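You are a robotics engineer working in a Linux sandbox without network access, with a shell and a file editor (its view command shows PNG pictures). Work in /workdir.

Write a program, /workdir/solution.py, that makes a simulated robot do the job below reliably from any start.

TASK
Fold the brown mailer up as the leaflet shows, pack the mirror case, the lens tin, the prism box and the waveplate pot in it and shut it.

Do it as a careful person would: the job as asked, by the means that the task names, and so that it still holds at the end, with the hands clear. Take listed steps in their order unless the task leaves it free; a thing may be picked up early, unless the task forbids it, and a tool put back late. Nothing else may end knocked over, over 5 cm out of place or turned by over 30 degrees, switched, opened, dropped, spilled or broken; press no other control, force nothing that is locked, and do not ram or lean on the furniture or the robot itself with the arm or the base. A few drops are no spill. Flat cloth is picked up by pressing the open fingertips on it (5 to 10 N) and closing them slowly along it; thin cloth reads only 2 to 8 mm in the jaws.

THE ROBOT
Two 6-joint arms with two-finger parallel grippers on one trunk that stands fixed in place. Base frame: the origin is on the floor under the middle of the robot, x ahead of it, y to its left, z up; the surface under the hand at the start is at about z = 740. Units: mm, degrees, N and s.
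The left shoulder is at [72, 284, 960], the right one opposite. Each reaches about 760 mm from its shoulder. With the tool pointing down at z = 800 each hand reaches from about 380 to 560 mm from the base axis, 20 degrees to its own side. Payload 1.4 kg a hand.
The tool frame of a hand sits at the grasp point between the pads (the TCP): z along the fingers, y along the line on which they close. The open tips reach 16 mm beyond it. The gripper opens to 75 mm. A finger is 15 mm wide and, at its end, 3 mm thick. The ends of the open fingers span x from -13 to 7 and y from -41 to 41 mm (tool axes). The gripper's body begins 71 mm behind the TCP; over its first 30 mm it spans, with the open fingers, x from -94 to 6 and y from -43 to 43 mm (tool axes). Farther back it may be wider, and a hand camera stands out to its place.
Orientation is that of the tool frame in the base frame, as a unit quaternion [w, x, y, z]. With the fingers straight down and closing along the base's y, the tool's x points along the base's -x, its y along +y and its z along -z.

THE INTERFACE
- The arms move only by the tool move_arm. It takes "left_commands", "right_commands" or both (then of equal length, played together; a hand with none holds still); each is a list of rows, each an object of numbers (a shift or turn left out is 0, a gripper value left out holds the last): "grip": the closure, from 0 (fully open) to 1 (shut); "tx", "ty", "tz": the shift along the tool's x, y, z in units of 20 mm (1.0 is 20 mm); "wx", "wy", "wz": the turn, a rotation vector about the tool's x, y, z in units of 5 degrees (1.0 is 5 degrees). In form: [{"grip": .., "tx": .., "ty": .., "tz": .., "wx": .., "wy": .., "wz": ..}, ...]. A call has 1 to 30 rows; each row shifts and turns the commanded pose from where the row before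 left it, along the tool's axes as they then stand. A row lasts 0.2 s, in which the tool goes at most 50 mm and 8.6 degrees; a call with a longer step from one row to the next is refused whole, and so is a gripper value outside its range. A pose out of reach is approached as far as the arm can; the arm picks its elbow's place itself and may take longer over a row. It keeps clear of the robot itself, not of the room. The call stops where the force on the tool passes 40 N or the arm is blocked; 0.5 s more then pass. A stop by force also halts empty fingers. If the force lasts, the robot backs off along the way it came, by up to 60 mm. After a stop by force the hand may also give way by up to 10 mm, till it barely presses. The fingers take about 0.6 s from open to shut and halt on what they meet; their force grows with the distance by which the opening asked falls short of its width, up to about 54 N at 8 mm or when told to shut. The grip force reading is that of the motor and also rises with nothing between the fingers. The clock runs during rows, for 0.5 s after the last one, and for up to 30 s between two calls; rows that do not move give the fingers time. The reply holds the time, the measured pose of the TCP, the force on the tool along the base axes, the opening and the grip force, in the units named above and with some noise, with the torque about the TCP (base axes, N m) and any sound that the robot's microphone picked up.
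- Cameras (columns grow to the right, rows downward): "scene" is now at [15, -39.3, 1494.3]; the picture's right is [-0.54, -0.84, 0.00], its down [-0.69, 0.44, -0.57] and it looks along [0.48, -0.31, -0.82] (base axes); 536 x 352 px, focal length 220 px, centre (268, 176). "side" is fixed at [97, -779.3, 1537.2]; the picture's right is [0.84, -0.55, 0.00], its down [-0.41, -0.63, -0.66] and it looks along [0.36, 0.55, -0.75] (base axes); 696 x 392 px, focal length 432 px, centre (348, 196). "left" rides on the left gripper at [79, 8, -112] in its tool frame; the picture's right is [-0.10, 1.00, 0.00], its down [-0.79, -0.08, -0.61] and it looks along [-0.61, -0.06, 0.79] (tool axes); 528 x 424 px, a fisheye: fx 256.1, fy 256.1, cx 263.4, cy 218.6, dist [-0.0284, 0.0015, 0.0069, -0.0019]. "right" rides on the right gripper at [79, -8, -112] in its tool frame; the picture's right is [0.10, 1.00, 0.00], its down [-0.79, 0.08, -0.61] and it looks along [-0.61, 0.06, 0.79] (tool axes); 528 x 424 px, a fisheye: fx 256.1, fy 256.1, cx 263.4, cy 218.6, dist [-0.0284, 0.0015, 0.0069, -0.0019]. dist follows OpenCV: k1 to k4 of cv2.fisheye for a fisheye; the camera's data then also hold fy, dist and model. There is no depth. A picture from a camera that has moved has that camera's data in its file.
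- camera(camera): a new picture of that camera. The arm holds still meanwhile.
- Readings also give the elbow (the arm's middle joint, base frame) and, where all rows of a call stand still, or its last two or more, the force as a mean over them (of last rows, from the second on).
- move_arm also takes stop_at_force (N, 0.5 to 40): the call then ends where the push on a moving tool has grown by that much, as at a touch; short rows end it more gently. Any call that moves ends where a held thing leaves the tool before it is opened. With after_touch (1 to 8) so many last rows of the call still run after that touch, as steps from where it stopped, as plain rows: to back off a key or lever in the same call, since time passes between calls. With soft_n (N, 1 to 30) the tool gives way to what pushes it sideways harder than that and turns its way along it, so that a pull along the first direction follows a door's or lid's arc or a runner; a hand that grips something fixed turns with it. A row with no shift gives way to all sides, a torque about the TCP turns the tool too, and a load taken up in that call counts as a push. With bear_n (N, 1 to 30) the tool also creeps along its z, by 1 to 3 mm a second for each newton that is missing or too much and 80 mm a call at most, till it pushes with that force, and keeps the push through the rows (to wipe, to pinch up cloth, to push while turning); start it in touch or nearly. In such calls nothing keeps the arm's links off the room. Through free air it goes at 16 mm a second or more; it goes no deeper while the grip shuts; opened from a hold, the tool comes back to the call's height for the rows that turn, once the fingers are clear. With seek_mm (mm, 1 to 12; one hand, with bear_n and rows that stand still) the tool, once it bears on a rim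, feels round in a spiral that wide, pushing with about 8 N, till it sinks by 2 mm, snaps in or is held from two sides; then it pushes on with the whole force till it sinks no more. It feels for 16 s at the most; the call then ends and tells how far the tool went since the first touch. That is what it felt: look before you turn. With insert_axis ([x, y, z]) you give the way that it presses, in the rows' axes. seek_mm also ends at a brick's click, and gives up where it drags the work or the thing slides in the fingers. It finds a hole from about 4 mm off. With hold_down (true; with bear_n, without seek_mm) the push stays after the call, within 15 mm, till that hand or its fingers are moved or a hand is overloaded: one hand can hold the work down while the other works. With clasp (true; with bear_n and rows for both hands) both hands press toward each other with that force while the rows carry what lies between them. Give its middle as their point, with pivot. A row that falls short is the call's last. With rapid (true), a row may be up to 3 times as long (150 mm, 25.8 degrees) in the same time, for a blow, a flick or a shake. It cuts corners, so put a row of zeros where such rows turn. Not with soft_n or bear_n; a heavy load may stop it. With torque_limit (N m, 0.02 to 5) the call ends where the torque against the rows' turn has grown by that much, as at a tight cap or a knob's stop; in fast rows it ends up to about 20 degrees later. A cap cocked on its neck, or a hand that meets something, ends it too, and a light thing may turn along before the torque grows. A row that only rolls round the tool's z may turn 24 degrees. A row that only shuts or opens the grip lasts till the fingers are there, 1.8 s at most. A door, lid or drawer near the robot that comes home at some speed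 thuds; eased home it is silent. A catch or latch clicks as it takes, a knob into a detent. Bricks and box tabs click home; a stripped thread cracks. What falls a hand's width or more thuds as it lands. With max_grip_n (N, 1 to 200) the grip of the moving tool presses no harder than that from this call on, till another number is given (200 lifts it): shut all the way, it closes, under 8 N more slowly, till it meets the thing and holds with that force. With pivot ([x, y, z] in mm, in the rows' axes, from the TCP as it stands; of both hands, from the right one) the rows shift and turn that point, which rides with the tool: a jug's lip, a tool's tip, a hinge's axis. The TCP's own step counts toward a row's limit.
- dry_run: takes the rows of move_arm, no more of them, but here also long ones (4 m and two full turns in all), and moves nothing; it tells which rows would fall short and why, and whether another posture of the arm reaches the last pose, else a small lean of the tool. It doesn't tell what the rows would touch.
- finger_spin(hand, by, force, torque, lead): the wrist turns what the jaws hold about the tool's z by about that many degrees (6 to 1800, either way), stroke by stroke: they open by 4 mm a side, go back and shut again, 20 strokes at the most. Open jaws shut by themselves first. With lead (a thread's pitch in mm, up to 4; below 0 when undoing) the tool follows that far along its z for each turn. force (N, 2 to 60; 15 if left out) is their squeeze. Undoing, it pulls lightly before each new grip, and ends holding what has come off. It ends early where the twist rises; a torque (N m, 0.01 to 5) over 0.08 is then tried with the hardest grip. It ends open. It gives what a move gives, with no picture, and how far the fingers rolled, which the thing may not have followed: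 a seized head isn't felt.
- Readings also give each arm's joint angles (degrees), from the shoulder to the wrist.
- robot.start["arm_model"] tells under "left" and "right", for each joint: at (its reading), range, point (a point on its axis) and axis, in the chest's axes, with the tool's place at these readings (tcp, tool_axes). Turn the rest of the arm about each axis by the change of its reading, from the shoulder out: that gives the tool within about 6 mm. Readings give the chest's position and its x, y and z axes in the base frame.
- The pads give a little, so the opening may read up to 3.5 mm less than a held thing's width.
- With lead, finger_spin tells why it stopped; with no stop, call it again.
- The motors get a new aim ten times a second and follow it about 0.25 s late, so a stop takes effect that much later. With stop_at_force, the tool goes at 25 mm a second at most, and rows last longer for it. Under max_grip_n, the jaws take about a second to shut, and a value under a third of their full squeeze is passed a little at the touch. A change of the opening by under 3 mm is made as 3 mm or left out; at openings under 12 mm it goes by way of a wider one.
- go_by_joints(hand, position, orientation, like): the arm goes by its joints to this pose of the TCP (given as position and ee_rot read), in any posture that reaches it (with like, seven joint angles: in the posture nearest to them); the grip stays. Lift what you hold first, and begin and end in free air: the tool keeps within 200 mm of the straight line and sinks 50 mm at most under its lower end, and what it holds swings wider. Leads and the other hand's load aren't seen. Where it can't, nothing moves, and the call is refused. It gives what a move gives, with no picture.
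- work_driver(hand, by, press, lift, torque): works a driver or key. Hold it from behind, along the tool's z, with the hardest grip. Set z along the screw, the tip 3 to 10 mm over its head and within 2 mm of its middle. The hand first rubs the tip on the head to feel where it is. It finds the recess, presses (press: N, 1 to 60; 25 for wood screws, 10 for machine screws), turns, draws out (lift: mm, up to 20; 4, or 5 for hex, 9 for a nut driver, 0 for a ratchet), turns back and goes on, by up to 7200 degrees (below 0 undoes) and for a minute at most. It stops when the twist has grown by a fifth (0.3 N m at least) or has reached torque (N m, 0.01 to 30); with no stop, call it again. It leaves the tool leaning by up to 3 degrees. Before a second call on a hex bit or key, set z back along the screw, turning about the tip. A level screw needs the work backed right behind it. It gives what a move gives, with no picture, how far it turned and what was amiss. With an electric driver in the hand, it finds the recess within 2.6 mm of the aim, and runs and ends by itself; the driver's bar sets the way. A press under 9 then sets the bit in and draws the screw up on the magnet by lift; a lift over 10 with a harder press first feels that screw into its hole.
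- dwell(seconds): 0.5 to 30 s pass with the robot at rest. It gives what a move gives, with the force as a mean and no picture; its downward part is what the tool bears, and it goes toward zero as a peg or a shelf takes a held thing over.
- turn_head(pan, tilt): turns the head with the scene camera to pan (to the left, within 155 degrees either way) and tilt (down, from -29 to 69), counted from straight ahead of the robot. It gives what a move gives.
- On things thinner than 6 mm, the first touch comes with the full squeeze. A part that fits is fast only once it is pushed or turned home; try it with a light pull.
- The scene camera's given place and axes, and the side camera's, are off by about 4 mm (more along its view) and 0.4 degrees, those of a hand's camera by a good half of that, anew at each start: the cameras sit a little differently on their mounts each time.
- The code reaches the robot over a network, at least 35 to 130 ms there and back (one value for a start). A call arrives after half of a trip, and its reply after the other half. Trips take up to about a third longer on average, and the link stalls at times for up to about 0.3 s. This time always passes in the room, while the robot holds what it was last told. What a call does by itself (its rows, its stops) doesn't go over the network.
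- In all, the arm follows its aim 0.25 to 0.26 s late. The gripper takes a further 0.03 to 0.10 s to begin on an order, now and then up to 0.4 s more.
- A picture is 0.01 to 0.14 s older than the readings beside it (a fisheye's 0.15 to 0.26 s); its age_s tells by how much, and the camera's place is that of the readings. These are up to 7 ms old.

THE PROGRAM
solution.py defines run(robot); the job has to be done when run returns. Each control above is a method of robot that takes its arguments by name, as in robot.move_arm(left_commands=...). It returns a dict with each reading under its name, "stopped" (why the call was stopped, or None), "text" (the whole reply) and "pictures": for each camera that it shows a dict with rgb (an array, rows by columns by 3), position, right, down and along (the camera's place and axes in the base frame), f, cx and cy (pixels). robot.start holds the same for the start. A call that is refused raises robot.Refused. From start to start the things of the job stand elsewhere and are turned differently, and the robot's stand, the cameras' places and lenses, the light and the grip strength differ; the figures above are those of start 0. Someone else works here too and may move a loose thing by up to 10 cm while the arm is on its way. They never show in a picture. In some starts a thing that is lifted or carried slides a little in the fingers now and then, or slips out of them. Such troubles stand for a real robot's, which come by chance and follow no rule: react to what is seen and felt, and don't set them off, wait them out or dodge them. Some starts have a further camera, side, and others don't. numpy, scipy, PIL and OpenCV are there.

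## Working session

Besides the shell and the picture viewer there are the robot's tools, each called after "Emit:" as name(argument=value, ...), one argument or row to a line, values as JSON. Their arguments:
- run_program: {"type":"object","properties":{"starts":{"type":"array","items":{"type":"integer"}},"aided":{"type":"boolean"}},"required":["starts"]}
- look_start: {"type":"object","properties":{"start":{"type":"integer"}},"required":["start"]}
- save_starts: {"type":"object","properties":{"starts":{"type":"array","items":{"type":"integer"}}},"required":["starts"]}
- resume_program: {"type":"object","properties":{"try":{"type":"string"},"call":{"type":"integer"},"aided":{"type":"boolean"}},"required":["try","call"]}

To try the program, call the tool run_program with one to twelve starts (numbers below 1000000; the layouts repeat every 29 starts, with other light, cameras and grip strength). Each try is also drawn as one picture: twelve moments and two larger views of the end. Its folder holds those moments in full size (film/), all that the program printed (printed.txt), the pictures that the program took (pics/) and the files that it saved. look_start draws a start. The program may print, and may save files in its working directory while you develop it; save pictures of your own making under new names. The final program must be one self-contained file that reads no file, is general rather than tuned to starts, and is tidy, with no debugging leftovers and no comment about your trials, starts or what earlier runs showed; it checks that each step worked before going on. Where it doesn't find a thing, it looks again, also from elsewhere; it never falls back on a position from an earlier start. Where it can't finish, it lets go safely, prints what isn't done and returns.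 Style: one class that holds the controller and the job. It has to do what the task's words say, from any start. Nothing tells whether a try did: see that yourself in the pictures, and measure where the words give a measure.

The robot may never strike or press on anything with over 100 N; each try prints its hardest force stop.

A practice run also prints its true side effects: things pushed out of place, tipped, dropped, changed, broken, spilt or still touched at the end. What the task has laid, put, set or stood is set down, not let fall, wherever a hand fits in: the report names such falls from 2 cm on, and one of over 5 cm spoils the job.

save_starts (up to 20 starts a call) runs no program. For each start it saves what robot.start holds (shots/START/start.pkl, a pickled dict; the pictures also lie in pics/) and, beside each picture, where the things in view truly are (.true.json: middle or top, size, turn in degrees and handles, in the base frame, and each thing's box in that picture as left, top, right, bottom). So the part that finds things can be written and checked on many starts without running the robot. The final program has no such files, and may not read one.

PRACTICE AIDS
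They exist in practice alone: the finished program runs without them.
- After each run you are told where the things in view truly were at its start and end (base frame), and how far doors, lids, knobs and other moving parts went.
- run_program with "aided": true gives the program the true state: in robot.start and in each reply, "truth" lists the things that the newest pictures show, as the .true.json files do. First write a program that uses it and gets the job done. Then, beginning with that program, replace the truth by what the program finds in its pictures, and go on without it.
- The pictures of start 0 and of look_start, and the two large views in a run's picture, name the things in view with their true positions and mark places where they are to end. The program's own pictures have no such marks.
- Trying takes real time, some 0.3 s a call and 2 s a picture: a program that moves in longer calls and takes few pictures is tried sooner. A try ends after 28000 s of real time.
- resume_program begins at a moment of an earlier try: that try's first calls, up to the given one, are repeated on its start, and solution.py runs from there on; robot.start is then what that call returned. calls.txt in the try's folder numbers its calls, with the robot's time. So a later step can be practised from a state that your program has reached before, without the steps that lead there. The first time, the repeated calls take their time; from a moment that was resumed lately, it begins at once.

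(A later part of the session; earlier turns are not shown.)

```bash
cd /workdir && cat src/c_fold.py
```

```text
    # ------------------------------------------------------------------ holding the mailer

    def assign(self, worker):
        """Mirrors the waypoints for this hand to work on its own side. Gives it and the holding hand."""
        self.side = SIDE[worker]
        return worker, OTHER[worker]

    def hold(self, hand, point, axes, force, **spreads):
        """Pins the mailer to the table with shut fingertips, and looks whether it still lies as it did."""
        for _ in range(3):
            self.swing({hand: aim((*point[:2], 125), axes, width=0)})
            self.move({hand: [aim(np.add(point, (0, 0, 12)), axes)]})
            self.move({hand: [aim(point, axes), aim(point, axes, (0, 0, -force))]}, mm=5)
            before = self.mailer, self.angles
            if self.locate(place=6, **spreads) and abs(self.miss(hand)[2]) < 10:
                self.mailer, self.angles = before     # measured without the arm's shadow
                return
            self.rise(hand, height=125)
        raise RuntimeError('the mailer cannot be held down')

    def rise(self, *hands, height=110.):
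        """Takes the load off the fingertips and lifts them straight up."""
        paths = {}
        for hand in hands:
            tool = self.true_chain(hand, self.arms[hand].joints)[0]
            x, y, z = apply(tool, (0, 0, TIP))
            paths[hand] = [aim((x, y, level), tool[:3, :3]) for level in (z + 3, max(TABLE + height, z + 3))]
        self.move(paths, WORLD)

    def pinching(self, height=35., force=(0, 0, 0), width=0., y=-67.):
        """The waypoint of the hand that holds the mailer by its front wall."""
        return aim((self.grip, y, height), lean(0, -10, -1), force, width)

    def pinch(self, hand, grip):
        """Takes the front wall between the fingers, at an X."""
        self.release()
        self.assign(OTHER[hand])
        self.grip = grip
        for _ in range(3):
            self.locate(back_wall=5, front_wall=3, lid=2)
            self.swing({hand: self.pinching(102, width=44, y=-72)})
            self.move({hand: [self.pinching(width=44)]})
            self.move({hand: [self.pinching()]}, still=3)
            self.note('pinch', hand)
            self.holder = hand
            if .8 < self.now[hand + '_width'] < 4.5 and abs(self.miss(hand)[2]) < 10:
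                return
            self.unpinch()
        raise RuntimeError('the front wall does not come between the fingers')

    def unpinch(self):
        hand, self.holder = self.holder, None
        self.move({hand: [self.pinching()]})
        self.move({hand: [self.pinching(width=30)]}, still=2)
        self.move({hand: [self.pinching(102, width=30)]})

    def release(self):
        hand = self.holder
        if hand:
            self.unpinch()
            self.withdraw(hand)

    def take_hold(self, worker):
        """Pins the mailer by its front wall with the other hand, for this hand to work on its side."""
        holder = OTHER[worker]
        for _ in range(3):
            if not self.lies_at(UPRIGHT + (5, 0, 0), 22, 7):
                self.carry(holder, UPRIGHT + (10, 0, 0))
            elif self.holder == holder:
                return
            self.pinch(holder, -68)
            self.move({holder: [self.pinching(force=(0, 0, -15))]})
            if self.locate(place=4, back_wall=3, front_wall=2):
                return
        raise RuntimeError('the mailer does not stay where it is held')

    def lies_at(self, goal, mm, degrees):
        return np.hypot(*self.mailer[:2, 3] - goal[:2]) < mm and abs(wrap(goal[2] - yaw_of(self.mailer))) < degrees

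    def withdraw(self, hand):
        """Takes a hand that is above the mailer over to its own side."""
        self.swing({hand: aim((SIDE[hand] * self.side * 230, -60, 150), lean(90))})

    def carry(self, hand, goal):
        """Slides the mailer by its front wall to a place [x, y, yaw], and lets go of it."""
        if self.holder != hand:
            self.pinch(hand, -36)
        start = np.r_[self.mailer[:2, 3], yaw_of(self.mailer)]
        change = np.r_[goal[:2] - start[:2], wrap(goal[2] - start[2])]
        mirror = np.diag([self.side, 1., 1., 1.])
        path = [self.in_base(self.pinching(), flat(*start + change * share) @ mirror) for share in np.linspace(0, 1, 9)]
        self.move({hand: path}, WORLD, mm=20, degrees=4, still=1)
        self.mailer = flat(*goal)
        self.release()

    # ------------------------------------------------------------------ folding

    def lift_front_edge(self, worker, holder):
        """Presses a pad against the flat blank's front edge and lifts all up to the back wall. Tells whether it held."""
        def holding(pull=0.):
            return aim((-10, 105, 5), lean(0, 0, 25), (0, -pull, -17))

        def lifting(angle, push=0., lift=0., radius=195.4, down=0.):
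            point, normal, along = swept((-35, 66.4, 1.5), (0, -1, 0), angle, radius)
            return aim(point, lean(0, 0, angle / 2 - 14), lift * normal - push * along - (0, 0, down), 30, -15)

        self.swing({worker: aim((-35, -150, 70), lean(0, 0, -10), width=30)})
        self.move({worker: [lifting(4, radius=204)]})
        # A first small lift leaves the edge a little off the table, so that the pad sits deeper for the second.
        for angles in ((1, 3, 8), (1, 3, 8, 16, 24, 33)):
            self.move({worker: [lifting(0, radius=201), lifting(0, radius=201, down=4), lifting(0, 4, down=6),
                                lifting(0, 8, down=5)], holder: [holding()] * 3 + [holding(4)]}, mm=4, still=1)
            self.note('edge', worker)
            for angle in angles:
                self.move({worker: [lifting(angle, 8, min(1.8, .3 + angle / 8))]}, mm=3 + angle / 4)
                if self.miss(worker)[1] > 20:
                    self.note('slipped', worker)
                    self.move({worker: [lifting(angle + 8)], holder: [holding()]})
                    return False
            self.note('lift', worker)
            self.move({worker: [lifting(.7 * angle, 6, 1), lifting(.4 * angle, 4, .5), lifting(.27 * angle, 2),
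                                lifting(.27 * angle, radius=203)], holder: [holding(3), holding()]}, mm=12)
        self.move({worker: [lifting(9, radius=220)]})
        return True

    @staticmethod
    def front_wall(angle, radius, slant, push):
        point, normal, _ = swept((35, -66.4, 1.5), (0, -1, 0), angle, radius, 4)
        return aim(point, lean(0, 0, slant), push * normal, 0)

    def loosen_walls(self, worker):
        """Creases the back and front walls a little, so that fingertips fit under both ends of the blank."""
        if self.angles.get('front wall', 0) > 14:
            return
        worker, holder = self.assign(worker)
        self.hold(holder, (-10, 105, 5), lean(0, 0, 25), 17)
        if not any(self.lift_front_edge(worker, holder) for _ in range(4)):
            raise RuntimeError('the front edge slips off the fingertip')
        self.move({worker: [aim((35, y, z), lean(0, 0, -52), width=0) for y, z in ((-160, 35), (-145, 7), (-114, 7))]}, mm=12)
        self.move({holder: [aim((x, y, z), lean(0, 0, slant), (0, 0, -press)) for x, y, z, slant, press in (
            (-10, 105, 7, 25, 0), (-10, 105, 40, 25, 0), (-45, 10, 40, 10, 0), (-45, 10, 18, 10, 0))]})
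        self.move({holder: [aim((-45, 10, 5), lean(0, 0, 10), (0, 0, -press)) for press in (0, 19)]}, mm=5)
        self.note('floor held', holder, worker)
        self.move({worker: [self.front_wall(*row) for row in ((30, 50, -55, 3), (50, 50, -53, 4.5), (70, 52, -50, 5))]}, mm=10)
        self.note('hook', worker)
        if np.linalg.norm(self.miss(worker)[1:]) > 14:
            raise RuntimeError('the fingertip is not under the front wall')
        self.move({worker: [self.front_wall(50, 52, -52, 1.5), self.front_wall(25, 55, -55, 0), self.front_wall(20, 95, -55, 0)]},
                  mm=15)
        self.rise(holder, height=60)
        self.rise(worker, height=90)

    def fold_back_wall(self, holder):
        """Overfolds the back wall, with the lid on it, so that it springs back to upright."""
        holder, worker = self.assign(holder)

        def pushing(angle, radius, slant, push, inward=0.):
            point, normal, along = swept((0, 66.4, 1.5), (0, 1, 0), angle, radius, 4)
            return aim(point, lean(0, min(0, angle / 3.5 - 20), slant), push * normal - inward * along, 0)

        self.swing({worker: aim((0, 340, 80), lean(0, -20, 45))})
        self.hold(holder, (-30, -15, 5), lean(0, 0, -38), 17, front_wall=10, back_wall=8)
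        self.move({worker: [aim((0, y, z), lean(0, -18, 52)) for y, z in ((335, 25), (330, 11), (303, 11))]}, mm=12)
        self.move({worker: [pushing(*row) for row in (
            (12, 236, 55, .6), (22, 232, 55, 1), (35, 228, 57, 1.2), (50, 215, 60, 1.2), (65, 190, 60, 1.4),
            (75, 130, 55, 1.9), (82, 50, 48, 4), (100, 50, 38, 5), (120, 50, 30, 5), (130, 50, 25, 5, 1))]}, mm=17)
        self.note('BW 130', worker)
        self.move({holder: [aim((-30, y, z), lean(0, 0, slant)) for y, z, slant in (
            (-15, 6, -38), (-25, 22, -40), (-140, 95, -45), (-260, 120, -35))]}, mm=25)
        self.move({worker: [pushing(142, 50, 20, 7, 1.5), pushing(152, 50, 18, 8, 1.5)]}, mm=12)
        self.call('dwell', seconds=20)
        self.note('BW max', worker)
        self.move({worker: [pushing(*row) for row in (
            (140, 50, 20, 4, 1), (120, 50, 30, 2.5, 1), (100, 50, 35, 1), (85, 50, 45, 0), (65, 62, 50, 0))]}, mm=15)
        self.move({worker: [aim((0, 190, 80), lean(0, 0, 40))]})
        self.note('BW rest')

    def fold_front_wall(self, worker):
        """Overfolds the front wall, so that it springs back to upright."""
        worker, holder = self.assign(worker)
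        self.hold(holder, (-50, 8, 5), lean(0, 0, 5), 19, back_wall=3)
        self.swing({worker: aim((35, -165, 70), lean(0, 0, -52), width=0)})
        self.move({worker: [aim((35, y, 9), lean(0, 0, -52)) for y in (-145, -115)]}, mm=20)
        rest = max(20, self.angles['front wall'])
        self.move({worker: [self.front_wall(angle, radius, -52, push * np.clip((angle + 10) / rest - 1, 0, 1))
                            for angle, radius, push in ((35, 52, 3), (60, 52, 5), (90, 53, 5), (120, 54, 5), (150, 54, 8))]}, mm=12)
        self.call('dwell', seconds=20)
        self.note('FW max', worker, holder)
        self.move({worker: [self.front_wall(angle, 54, -52, push) for angle, push in ((130, 3), (100, 1.5), (70, 0))]
                   + [aim((60, -200, 130), lean(0, 0, -35))]}, mm=15)
        self.rise(holder, height=110)
        self.home()
        self.note('FW rest')

    def fold_ears(self, worker):
        """Overfolds the two ears of one side, so that they spring back to square."""
        def pushing(end, angle, heading, x, y, behind, push=1.5):
            along, normal = polar(angle) * (1, -end), polar(angle)[::-1] * (-1, -end)
            point = (104.8, end * 66.4) + 45 * along - behind * normal
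            return aim((*point, 26), lean(heading, x, y), (*push * normal, 0), 0)

        self.take_hold(worker)
        self.swing({worker: aim((215, 60, 110), lean(50, 36, 5), width=0)})
        self.move({worker: [aim((200, 110, 50), lean(50, 36, 5)), pushing(1, -38, 54, 36, 6, 7, 0)]})
        self.move({worker: [pushing(1, *row) for row in (
            (0, 51, 38, 0, 7), (30, 49, 37, 0, 8), (60, 36, 37, -10, 9), (90, 35, 35, -15, 9),
            (125, 20, 24, -20, 8), (148, 16, 22, -26, 7))]}, mm=12)
        self.call('dwell', seconds=10)
        self.note('back ear', worker)
        self.move({worker: [pushing(1, 125, 20, 24, -20, 8, .7), pushing(1, 95, 35, 35, -15, 9, 0),
                            pushing(1, 70, 36, 37, -10, 9, 0), aim((200, -10, 90), lean(35, 25, -10))]}, mm=20)
        self.move({worker: [aim((150, -105, 90), lean(30, 5, -14)), pushing(-1, -38, 30, 5, -14, 8, 0)]})
        self.move({worker: [pushing(-1, *row) for row in (
            (0, 36, 3, -15, 6), (45, 35, 14, -14, 7), (90, 35, 20, 0, 9), (125, 30, 20, 7, 8),
            (146, 27, 20, 9, 7))]}, mm=12)
        self.call('dwell', seconds=10)
        self.note('front ear', worker)
        self.move({worker: [pushing(-1, 125, 30, 20, 7, 8, .7), pushing(-1, 95, 35, 20, 0, 9, 0),
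                            pushing(-1, 70, 35, 18, -5, 9, 0), aim((200, -30, 120), lean(45, 10, 0))]}, mm=20)

    @staticmethod
    def rolling(point, x, y, width=0., force=(0, 0, 0)):
        """A waypoint for the inner fingertip of a hand that straddles a side wall."""
        return aim(point, lean(90, x, y), force, width, width / 2)

    def outer_wall(self, angle, radius, x, y, push):
        point, normal, _ = swept((108.2, -10, 1.5), (1, 0, 0), angle, radius, 4)
        return self.rolling(point, x, y, 0, push * normal)

    def raise_side(self, worker):
        """Tips the mailer up by its front wall, slips a fingertip under a side flap and raises that."""
        holder = OTHER[worker]
        self.take_hold(worker)
        self.swing({worker: self.rolling((275, -22, 70), 52, -5)})
        self.move({holder: [self.pinching(), self.pinching(62, y=-63)],
                   worker: [self.rolling((265, -22, z), 52, -5) for z in (30, 8.5)]}, mm=15, still=1)
        self.move({worker: [self.rolling((233, -22, 8.5), 52, -5)],
                   holder: [self.pinching(62, (.7, 0, 0), y=-63)]}, mm=12)
        self.note('under', worker, holder)
        self.move({holder: [self.pinching(force=(1.5, 0, 0)), self.pinching(force=(1.5, 0, -16))],
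                   worker: [self.outer_wall(12, 122, 52, -5, .8)]}, mm=8)
        self.note('down', worker, holder)
        self.move({worker: [self.outer_wall(*row, 1.3) for row in (
            (25, 120, 50, -5), (45, 117, 42, -10), (70, 110, 30, -15), (88, 105, 20, -20))]}, mm=12)
        self.note('O up', worker)
        self.move({worker: [self.outer_wall(70, 112, 30, -15, .6), self.outer_wall(45, 120, 42, -10, 0),
                            self.rolling((250, 0, 120), 40, 0)]}, mm=20)

    def square_back_wall(self, worker):
        """Nudges the lid forward by its wing till the back wall is upright; friction in the crease keeps it so."""
        def behind(x, y, push=0.):
            return aim((x, y, 112), lean(90, 42, -6), (0, -push, 0), 0)

        self.take_hold(worker)
        self.swing({worker: behind(235, 20)})
        self.move({worker: [behind(215, 60), behind(190, 122), behind(128, 122)]})
        self.move({worker: [behind(128, 70, .5)]}, mm=10, still=3)
        self.note('nudge', worker)
        self.move({worker: [behind(128, 80), behind(128, 100)]}, mm=4)
        self.move({worker: [behind(200, 100), behind(240, 20)]}, mm=25)

    def roll_side(self, worker):
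        """Stands an outer wall up, rolls the inner wall over the ears and pulls its tabs into their slots."""
        def topping(angle, behind, width, push):
            point, normal, _ = swept((108.2, -3, 64.5), (1, 0, 0), angle, 33, behind)
            return self.rolling(point, 20, -20, width, push * normal)

        def lowering(angle, slant, radius, push, margin):
            point, normal, _ = swept((101.4, -3, 64.5), (1, 0, 0), angle, radius, 1.5)
            return self.rolling(point, slant, -20, (110 + margin - point[0]) / polar(slant)[0], (0, 0, push * normal[2]))

        def squeezing(height, pull=0., width=None, x=104.8):
            return aim((x, -3, height), lean(90, 0, -20), (0, 0, -pull), width)

        if worker in self.locked:
            return
        self.take_hold(worker)
        self.clicks = 0
        self.swing({worker: self.rolling((275, -15, 80), 48, -8)})
        self.move({worker: [self.outer_wall(15, 150, 48, -8, 0), self.outer_wall(24, 115, 46, -10, 0)]})
        self.move({worker: [self.outer_wall(*row) for row in (
            (55, 108, 38, -12, .8), (72, 102, 30, -15, 1.4), (89, 96, 20, -20, 1.8))]}, mm=12)
        self.move({worker: [topping(*row) for row in (
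            (100, 4, 0, 3.5), (120, 4, 30, 4), (145, 3.5, 56, 4), (165, 3, 56, 4), (182, 2, 56, 4))]}, mm=6, still=1)
        self.note('T', worker)
        self.move({worker: [lowering(*row) for row in (
            (200, 17, 35, 4, 5), (220, 10, 42, 3, 4), (235, 5, 52, 2, 4), (242, 0, 59, 1, 4))]}, mm=5, still=1)
        self.note('I', worker)
        self.move({worker: [squeezing(14, 0, 24, 98)]}, still=2)
        # The fingers have to slide down the outer wall while they take the inner one along, so the squeeze must be mild.
        width = 7.5
        for _ in range(10):
            self.move({worker: [squeezing(17, 0, width)]}, still=6)
            squeeze = self.now[worker + '_finger_force']
            self.note(f'pinch {squeeze}', worker)
            self.move({worker: [squeezing(*row) for row in ((14, 5), (12, 9), (10, 13), (8, 18))]}, mm=1, still=2)
            self.note('drag', worker)
            self.move({worker: [squeezing(13), squeezing(13, 0, 22)]}, still=3)
            if self.clicks > 1:
                break
            width = np.clip(width + (.6 if squeeze > 24 else -1.1), 3, 9.3)
        self.move({worker: [aim((104.8, -35, 110), lean(90, 0, -20))]})
        if self.clicks:
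            self.angles.update({f'{worker} outer wall': 90, f'{worker} wall top': 85, f'{worker} inner wall': 95,
                                'back wall': 89, 'front wall': 90})
            self.locked.append(worker)
        self.withdraw(worker)

    def straighten(self):
        """Brings the box back to the table's middle if it has strayed, and lets go of its front wall."""
        if self.holder or not self.lies_at(UPRIGHT, 16, 5):
            self.carry(self.holder or self.first, UPRIGHT)
            self.locate(lid=4, left_wing=5, right_wing=5)

    def hold_wall(self, holder):
        """Pins the mailer by the top of a side wall, clear of the lid's way."""
        self.hold(holder, (-102.5, -3, 68), lean(90, -30, -5), 24, lid=2)

    def fold_wing(self, worker):
        """Overfolds a wing of the upright lid, so that it springs back to just past square."""
        def pushing(angle, heading, x, y, push, behind=4.):
            cos, sin = polar(angle)
            point = (96.6 + 36 * cos + behind * sin, 68 - 2.5 * push * cos - 36 * sin + behind * cos, 111)
            return aim(point, lean(heading, x, y), (-push * sin, -push * cos, 0), 0)

        self.straighten()
        worker, holder = self.assign(worker)
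        if self.packed:
            self.hold_wall(holder)
        else:
            self.hold(holder, (-42, -24, 5), lean(0, -14, -4), 19, lid=2)
        self.swing({worker: aim((215, 20, 120), lean(65, 45, 0), width=0)})
        self.move({worker: [aim((180, 88, 114), lean(65, 50, 8)), pushing(-20, 65, 50, 10, 0)]})
        self.move({worker: [pushing(*row) for row in (
            (0, 65, 50, 12, 2.5), (30, 65, 50, 14, 4), (60, 60, 50, 12, 4), (90, 55, 48, 5, 4),
            (120, 40, 48, -3, 4), (150, 22, 46, -18, 4), (168, 13, 40, -33, 4.2, 3))]}, mm=8)
        self.call('dwell', seconds=8)
        self.note('wing max', worker)
        self.move({worker: [pushing(150, 22, 46, -18, 2.5), pushing(120, 40, 48, -3, .8), pushing(85, 55, 48, 5, 0),
                            aim((200, -10, 130), lean(60, 40, 0))]}, mm=15)
        self.rise(holder, height=130)
        self.withdraw(holder)

    def fold_tuck(self, worker):
        """Takes the tuck flap by its faces and folds it, while the lid bends back out of the way."""
        def gripping(lid, tuck, width, depth=33., pull=0.):
            hinge, normal, _ = swept((20, 68, 64.5), (0, 1, 0), 90 + lid, 129.6)
            point = swept(hinge, (0, 1, 0), 90 + lid + tuck, depth)[0]
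            return aim(point, turn(lid + tuck) @ lean(180, 45), -pull * normal, width)

        self.straighten()
        worker, holder = self.assign(worker)
        self.hold_wall(holder)
        above = gripping(0, 0, 60, 80)
        self.swing({worker: aim((200, 0, 250), lean(130, 40, 0), width=60)})
        self.move({worker: [above, gripping(0, 0, 60)]})
        self.move({worker: [gripping(0, 0, 0)]}, still=3)
        self.note('tuck grip', worker)
        self.move({worker: [gripping(-.41 * tuck, tuck, 0, pull=3) for tuck in (15, 40, 65, 90, 110)]}, mm=10, degrees=4,
                  still=3)
        self.note('tuck max', worker)
        self.move({worker: [gripping(-35, 85, 0, pull=1.5), gripping(-22, 60, 0)]}, mm=10)
        self.move({worker: [gripping(-22, 60, 40)]}, still=2)
        self.move({worker: [gripping(-22, 60, 40, 85), aim((220, 20, 230), lean(130, 40, 0))]})
        self.rise(holder, height=130)
        self.home()

    def shut_lid(self, worker):
        """Draws the lid down with one fingertip, while the other keeps the tuck flap folded till it is inside."""
        def hooking(lid, inset, out, tilt, width, push=0., behind=1.5, squeeze=0.):
            point, normal, along = swept((0, 68, 64.5), (0, 1, 0), 90 + lid, 129.6 - inset, behind)
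            axes = turn(tilt) @ lean(180, out)
            return aim(point - 7 * axes[:, 0], axes, push * normal - squeeze * along, width, -width / 2)

        def spanning(lid, tuck, push, squeeze):
            ahead, below = 42 * polar(tuck)
            rise = np.degrees(np.arcsin(below / 52))
            return hooking(lid, 52 * polar(rise)[0] - ahead, 25, lid - 90 + rise, 52, push, squeeze=squeeze)

        if self.angles['lid'] < 15:
            self.straighten()
        worker, holder = self.assign(worker)
        self.hold_wall(holder)
        self.swing({worker: aim((200, 60, 280), lean(150, 40, 0), width=75)})
        self.move({worker: [hooking(-22, -45, 45, 0, 75, behind=12), hooking(-22, 12, 45, 0, 75, behind=12)]})
        self.guide({worker: [hooking(*row) for row in (
            (-5, 16, 40, 0, 75, 1), (20, 16, 32, -5, 75, 1.8), (46, 15, 27, -12, 75, 1.8), (46, 15, 27, -12, 52, 1.8))]
            + [spanning(*row) for row in (
                (47, 75, 1.5, 2.5), (49, 95, 1.2, 4), (52, 110, 1.2, 5), (62, 112, 1.2, 5), (71, 108, 1.5, 5))]},
            (0, 1, 1), mm=8, degrees=4)
        for row in ((75, 46, 25, 14, 56, 2.5), (79, 46, 25, 0, 75, 2.8), (87, 46, 25, -5, 75, 4)):
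            self.move({worker: [hooking(*row)]}, mm=8, degrees=4)
            self.note('hooking', worker)
        self.rise(worker, holder, height=140)
        self.home(holder)
        self.press_lid(worker)
        self.home(worker)

    def press_lid(self, worker):
        def pressing(y, height, force=0.):
            return aim((0, y, height), lean(150, 15, -5), (0, 0, -force), 0)

        self.swing({worker: pressing(-40, 160)})
        self.move({worker: [pressing(-45, 100, 3), pressing(-50, 68, 5), pressing(-50, 68, 8)]}, mm=8, still=2)
        self.note('pressed', worker)
        self.rise(worker, height=140)
```

```bash
cd /workdir && cat src/e_things.py
```

```text
    # ------------------------------------------------------------------ the things

    @staticmethod
    def match_thing(picture, camera, name, middle, reach, step, taken=(), inside=False):
        """The best match for a thing within reach of a middle and away from taken places: score, [x, y, yaw]."""
        low, level = np.subtract(middle, reach + 40), TABLE + inside * CARD + HEIGHT
        image = np.log(blur(top_view(picture, camera, low, [2 * reach + 80] * 2, step, level), .7))
        image -= blur(image, SHADE / step)
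        drift = cast(camera, np.array([*middle, level - HEIGHT]), level) - middle
        length, width, is_round = THINGS[name][:3]
        yaws = np.arange(0, 90 if length == width else 180, 15 if is_round or reach > 150 else 5)
        templates = [thing_template(name, yaw, drift, step, BROWN if inside else 1) for yaw in yaws]
        scores = np.array([cv2.matchTemplate(image, template, cv2.TM_CCOEFF_NORMED) for template in templates])
        low = low + step * (len(templates[0]) - 1) / 2
        x, y = np.meshgrid(*[start + step * np.arange(count) for start, count in zip(low, scores.shape[:0:-1])])
        allowed = (x > 140) & (x < 780)
        for place in taken:
            allowed &= np.hypot(x - place[0], y - place[1]) > 36
        best = np.array(np.unravel_index((scores * allowed).argmax(), scores.shape))
        peak, between = scores[tuple(best)], np.zeros(3)
        for axis, offset in enumerate(np.eye(3, dtype=int)):
            before, after = (scores[tuple((best + sign * offset) % scores.shape)] for sign in (-1, 1))
            between[axis] = np.clip((after - before) / (2 * max(2 * peak - before - after, 1e-6)), -.5, .5)
        yaw, row, column = best + between
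        return peak, np.array([low[0] + step * column, low[1] + step * row, yaw * yaws[1]])

    def match_things(self, picture, camera, names, taken=()):
        """Searches the whole table for these things. Gives the score and the place of each."""
        taken, found = list(taken), {}
        while len(found) < len(names):
            matches = []
            for name in set(names) - set(found):
                for y in (-350, 350):
                    place = self.match_thing(picture, camera, name, np.array([480, y]), 350, 3., taken)[1]
                    matches.append((*self.match_thing(picture, camera, name, place[:2], 8, 1.5, taken), name))
            score, place, name = max(matches, key=lambda match: match[0])
            found[name] = score, place
            taken.append(place)
        return found

    def find_things(self):
        """Looks for things outside the mailer, and seeks those that are neither seen nor packed from other places."""
        found = {}
        inside = list(apply(self.mailer, [(x, y, 0) for x in range(-75, 76, 30) for y in range(-45, 46, 30)])) if self.angles else []

        def search(picture, camera):
            missing = [name for name in THINGS if name not in found]
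            matches = self.match_things(picture, camera, missing, inside + list(found.values()))
            found.update({name: place for name, (score, place) in matches.items() if score > (.66 if name in self.packed else .55)})
            self.note('things %s' % {name[:4]: round(float(score), 2) for name, (score, place) in matches.items()})
            return all(name in found or name in self.packed for name in THINGS)

        self.home()
        if not search(*self.glance()):
            self.swing({hand: aim((250, -SIDE[hand] * 230, 1000), lean(SIDE[hand] * 20, -15)) for hand in HANDS}, WORLD)
            complete = search(*self.glance())
            self.home()
            for (x, y, z, heading), hand in product(SEARCH_VIEWS, HANDS):
                if not complete:
                    self.swing({hand: aim((x, -SIDE[hand] * y, z), lean(-SIDE[hand] * heading))}, WORLD, still=2)
                    complete = search(*self.look(hand))
                    self.home(hand)
        self.things, self.packed = found, [name for name in self.packed if name not in found]

    @staticmethod
    def holding(place, heading, pitch, height, width=None):
        """The waypoint of a hand round a thing, leant back by a pitch, with its fingertips at a height."""
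        return aim((*place[:2], TABLE + height), turn(z=heading) @ lean(0, -pitch), width=width)

    def grasp(self, hand, name, place, pitches):
        """The best heading and pitch at which a hand takes a thing at a place, or None."""
        length, width, is_round = THINGS[name][:3]
        bearing = self.facing(hand, place)[0]
        turns = np.arange(0, 360, 15 if is_round else 90 if length == width else 180)
        headings = sorted(wrap(turns + (0 if is_round else place[2] - bearing)), key=abs) + bearing
        others = [footprint(other, lie).astype(np.float32) for other, lie in self.things.items() if other != name]
        for pitch, heading in product(pitches, headings):
            ahead, across = polar(heading), polar(heading + 90)
            low_parts = [(place[:2] + along * ahead + side * (width / 2 + 14) * across, 7) for along in (-10, 0, 10) for side in (-1, 1)]
            if not -20 < pitch < 40:
                low_parts.append((place[:2] - 3.5 * pitch * ahead, 45))
            if (all(cv2.pointPolygonTest(other, spot.tolist(), True) < -room for other in others for spot, room in low_parts)
                    and self.can_hold(hand, place, heading, pitch)):
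                return heading, pitch
        return None

    def can_hold(self, hand, place, heading, pitch):
        return all(self.reaches(hand, self.holding(place, heading, pitch, height)) for height in (7, 45, 90))

    def pick(self, hand, name, pitches):
        """Looks at a thing from close by and lifts it a little. Tells whether it found a way to take it."""
        width, place, moved = THINGS[name][1], self.things[name], np.inf
        for _ in range(4):
            grasp = self.grasp(hand, name, place, pitches)
            if grasp is None:
                return False
            if moved < 25:
                break
            self.swing({hand: self.holding(place, *grasp, 90, 75)}, WORLD, still=1)
            others = [lie for other, lie in self.things.items() if other != name]
            score, seen = self.match_thing(*self.look(hand), name, place[:2], 30, 1., others)
            self.note(f'see {name} {score:.2f} {seen - place}', thing=(name, seen))
            if score < .48:
                return False
            moved, place = np.hypot(*(seen - place)[:2]), seen
        self.things[name] = place
        self.move({hand: [self.holding(place, *grasp, 40, min(75, width + 24))]}, WORLD)
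        self.guide({hand: [self.holding(place, *grasp, 28)]}, (1, 1, 1), WORLD)
        self.move({hand: [self.holding(place, *grasp, 8)]}, WORLD, mm=10, still=1)
        self.note('down', hand, frame=WORLD)
        if self.tool(hand)[2] @ (0, 0, TIP, 1) > TABLE + 15:
            raise RuntimeError(f'the fingers do not get down beside the {name}')
        self.move({hand: [self.holding(place, *grasp, 8, 0)]}, WORLD, still=3)
        self.carrying = hand, name, np.r_[place[:2], grasp[0]], grasp[1]
        self.bear([self.holding(place, *grasp, 36)], WORLD, mm=15)
        return True

    def holds(self):
        hand, name = self.carrying[:2]
        return abs(self.now[hand + '_width'] - THINGS[name][1] + 1.5) < 5

    def bear(self, path, frame=None, **pace):
        """Carries the thing that is held along waypoints, and checks that it is still there."""
        self.move({self.carrying[0]: path}, frame, **pace)
        if not self.holds():
            raise RuntimeError(f'the {self.carrying[1]} is not in the fingers')

    def let_go(self):
        """Opens the carrying hand a little wider than its thing and lifts it straight up."""
        (hand, name, *_), self.carrying = self.carrying, None
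        here = self.true_chain(hand, self.arms[hand].joints)[0]
        self.move({hand: [aim(apply(here, (0, 0, TIP)), here[:3, :3], width=THINGS[name][1] + 7)]}, WORLD, still=3)
        self.rise(hand, height=40)

    def set_down(self, place):
        """Lowers the thing that is held onto the table at a place [x, y, heading]."""
        hand, _, _, pitch = self.carrying
        self.bear([self.holding(place, place[2], pitch, 14)], WORLD, mm=25)
        self.bear([self.holding(place, place[2], pitch, 6)], WORLD, mm=4, still=1)
        self.let_go()
        self.rise(hand, height=90)

    def crowded(self, goal):
        """The part of the table's map that the mailer and the low hands sweep, on the way to this lie and after."""
        start = np.r_[apply(self.mailer, MIDDLE)[:2], yaw_of(self.mailer)]
        end = np.r_[apply(flat(*goal), MIDDLE)[:2], start[2] + wrap(goal[2] - start[2])]
        blank = np.concatenate(panel_corners({}))
        shapes = [apply(flat(*lie) @ pose(np.negative(MIDDLE)), blank) for lie in np.linspace(start, end, 12)]
        shapes.append(apply(flat(*goal), [(x, y, 0) for x in (-110, 110) for y in (-230, 410)]))
        shapes.append(apply(flat(*UPRIGHT), [(x, y, 0) for x in (-350, 350) for y in (-30, 100)]))
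        shapes.append(apply(flat(*UPRIGHT), np.c_[260 * polar(np.arange(0, 360, 15)).T, np.zeros(24)]))
        return self.swept_by(shapes)

    def swept_by(self, shapes):
        mask = np.zeros(self.table.shape, np.uint8)
        for shape in shapes:
            fill(mask, (shape[:, :2] - MAP_LOW) / MAP_STEP)
        return mask > 0

    def bare_table(self):
        """The part of the table's map where a thing can be set down."""
        picture, camera = self.glance()
        light = np.log(blur(top_view(picture, camera, MAP_LOW, MAP_SIZE, MAP_STEP).mean(-1), 1.5))
        blank = grow(self.silhouette(camera, self.mailer, {}, MAP_LOW, light.shape, MAP_STEP) > 0, 20 / MAP_STEP)
        rough = (np.hypot(*np.gradient(light, MAP_STEP)) > .006).astype(np.uint8)
        rough = cv2.morphologyEx(rough, cv2.MORPH_OPEN, np.ones((2, 2), np.uint8)) | self.hidden(camera, MAP_LOW, light.shape, MAP_STEP)
        for place in self.things.values():
            cv2.circle(rough, ((place[:2] - MAP_LOW) / MAP_STEP).astype(int).tolist(), int(64 / MAP_STEP), 0, -1)
        patches = cv2.connectedComponents((~grow((rough > 0) & ~blank, 40 / MAP_STEP)).astype(np.uint8))[1]
        return patches == np.bincount(patches[blank])[1:].argmax() + 1

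    def nearer_hand(self, name):
        return min(HANDS, key=lambda hand: self.facing(hand, self.things[name])[1])

    def is_ready(self, name, crowded):
        """Whether a thing lies out of the way, where a hand can take it as it is to be packed."""
        place = self.things[name]
        column, row = ((place[:2] - MAP_LOW) / MAP_STEP).astype(int)
        parked = name in self.parked and np.hypot(*(place - self.parked[name])[:2]) < 25
        return ((parked or not grow(crowded, 36 / MAP_STEP)[row, column])
                and self.grasp(self.nearer_hand(name), name, place, [SLOTS[name][3]]) is not None)

    def parking(self, hand, name, pitch, crowded, pitches):
        """The nearest bare place in reach at this pitch from which a thing can be taken again at other pitches, or None."""
        spots = MAP_LOW + MAP_STEP * np.argwhere(self.table & ~grow(crowded, 50 / MAP_STEP))[::7, ::-1]
        for other, place in self.things.items():
            spots = spots[(other == name) | (np.hypot(*(spots - place[:2]).T) > 90)]
        bearings, distances = self.facing(hand, spots)
        costs = np.hypot(*(spots - self.things[name][:2]).T) + 3 * np.maximum(np.abs(distances - 385 - pitch / 2) - 50, 0)
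        best = [index for index in np.argsort(costs) if distances[index] < 470 + 6.5 * pitch][:400:5]
        for twist, index in product((0, 45, -45), best):
            place = np.r_[spots[index], bearings[index] + twist]
            if self.can_hold(hand, place, place[2], pitch) and self.grasp(hand, name, place, pitches):
                return place
        return None

    def arc(self, hand, start, end, pitch, height):
        """Waypoints that carry a thing round an arm's foot, from one place [x, y, heading] to another."""
        foot, ends = self.arms[hand].points[0][:2], []
        for place in (start, end):
            bearing, distance = self.facing(hand, place)
            ends.append((bearing, distance, wrap(place[2] - bearing)))
        path = [self.holding(foot + distance * polar(bearing), bearing + twist, pitch, height)
                for bearing, distance, twist in np.linspace(*ends, 9)[1:]]
        return [self.skirt(hand, waypoint) for waypoint in path[:-1]] + path[-1:]

    def set_aside(self, name, crowded):
        """Moves a thing to where it is out of the way and in easy reach. Tells whether it could take it."""
        if not self.pick(self.nearer_hand(name), name, PITCHES):
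            return False
        hand, _, start, pitch = self.carrying
        place = self.parking(hand, name, pitch, crowded, [SLOTS[name][3]])
        if place is not None:
            self.parked[name] = place
        else:
            covered = self.swept_by([apply(self.mailer, np.concatenate(panel_corners(self.angles)))])
            place = self.parking(hand, name, pitch, covered, PITCHES[:PITCHES.index(pitch) or 1])
        if place is None:
            raise RuntimeError(f'there is no room for the {name}')
        self.bear(self.arc(hand, start, place, pitch, 36), WORLD, mm=25)
        self.set_down(place)
        return True

    def make_ready(self, name):
        """Shifts a thing that has come to lie where it cannot be taken for packing, or else its nearest neighbour."""
        crowded = self.swept_by([apply(self.mailer, [(x, y, 0) for x in (-200, 200) for y in (-150, 150)])])
        place = self.parked[name] = self.things[name]
        if not self.is_ready(name, crowded):
            for other in sorted(self.things, key=lambda other: np.hypot(*(self.things[other] - place)[:2])):
                if self.set_aside(other, crowded):
                    break
            self.find_things()

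    def leave_box(self, hand, pitch):
        """Takes a hand out of the open box, forward from under the wings and over its side wall."""
        self.rise(hand, height=40)
        self.move({hand: [aim((x, -25, 100), lean(90, 0, -pitch)) for x in (self.tip(hand)[0], SIDE[hand] * 190)]}, mm=30)

    def put_in(self, name):
        """Takes a thing from the table and sets it down in its place in the box."""
        def placing(x, y, height):
            return aim((x, y, height), lean(90, 0, -pitch))

        self.straighten()
        self.find_things()
        if name in self.things:
            self.locate(lid=2, tuck_flap=3)
            self.make_ready(name)
        if name not in self.things:
            return
        hand, (x, entry, y, pitch) = self.nearer_hand(name), SLOTS[name]
        self.side, beside = 1, SIDE[hand] * 190
        if not self.pick(hand, name, [pitch]):
            raise RuntimeError(f'the {name} cannot be taken')
        end = np.r_[apply(self.mailer, (beside, -25, 0))[:2], yaw_of(self.mailer) + 90]
        self.bear(self.arc(hand, self.carrying[2], end, pitch, 36), WORLD, mm=30)
        self.packed.append(name)
        del self.things[name]
        self.bear([placing(beside, -25, 92), placing(x, -25, 92), placing(x, entry, 45)], mm=25)
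        self.guide({hand: [placing(x, entry, 38)]}, (1, 1, 0))
        for nudge in (0, -5, -10, 5):
            self.bear([placing(x, entry + nudge, 38), placing(x, entry + nudge, 16)], mm=6, still=1)
            if self.miss(hand)[2] < 7:
                break
            self.note('blocked', hand)
        self.bear([placing(x, y, 16), placing(x, y, 9)], mm=4, still=1)
        self.note('placed', hand)
        if self.miss(hand)[2] > 30:
            raise RuntimeError(f'the {name} does not get down into the box')
        self.let_go()
        self.leave_box(hand, pitch)
        self.note('packed', thing=(name, apply(self.mailer, (x, y, 0))))

    def look_inside(self, hand='left'):
        """Looks into the open box from above. Gives the places of the packed things that are seen in it."""
        self.side, found = 1, {}
        beside, above = (aim((x, -50, 128), lean(90), width=75) for x in (-190, 0))
        self.swing({hand: beside})
        self.move({hand: [above]}, still=2)
        picture, camera = self.look(hand)
        self.move({hand: [beside]})
        for name in self.packed:
            score, place = self.match_thing(picture, camera, name, self.mailer[:2, 3], 85, 1.5, found.values(), inside=True)
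            self.note(f'inside {name} {score:.2f}', thing=(name, place))
            if score > .43:
                found[name] = place
        return found

    def take_back(self):
        """Puts a thing that is still in the fingers after a mishap back where it lay."""
        hand, name, place, pitch = self.carrying
        if self.holds():
            if name in self.packed:
                self.leave_box(hand, pitch)
                self.packed.remove(name)
            tool = self.tool(hand)
            here = np.r_[apply(tool, (0, 0, TIP))[:2], yaw_of(tool) + 180]
            self.bear(self.arc(hand, here, place, pitch, 36), WORLD, mm=25)
            self.set_down(place)
        else:
            self.let_go()
```

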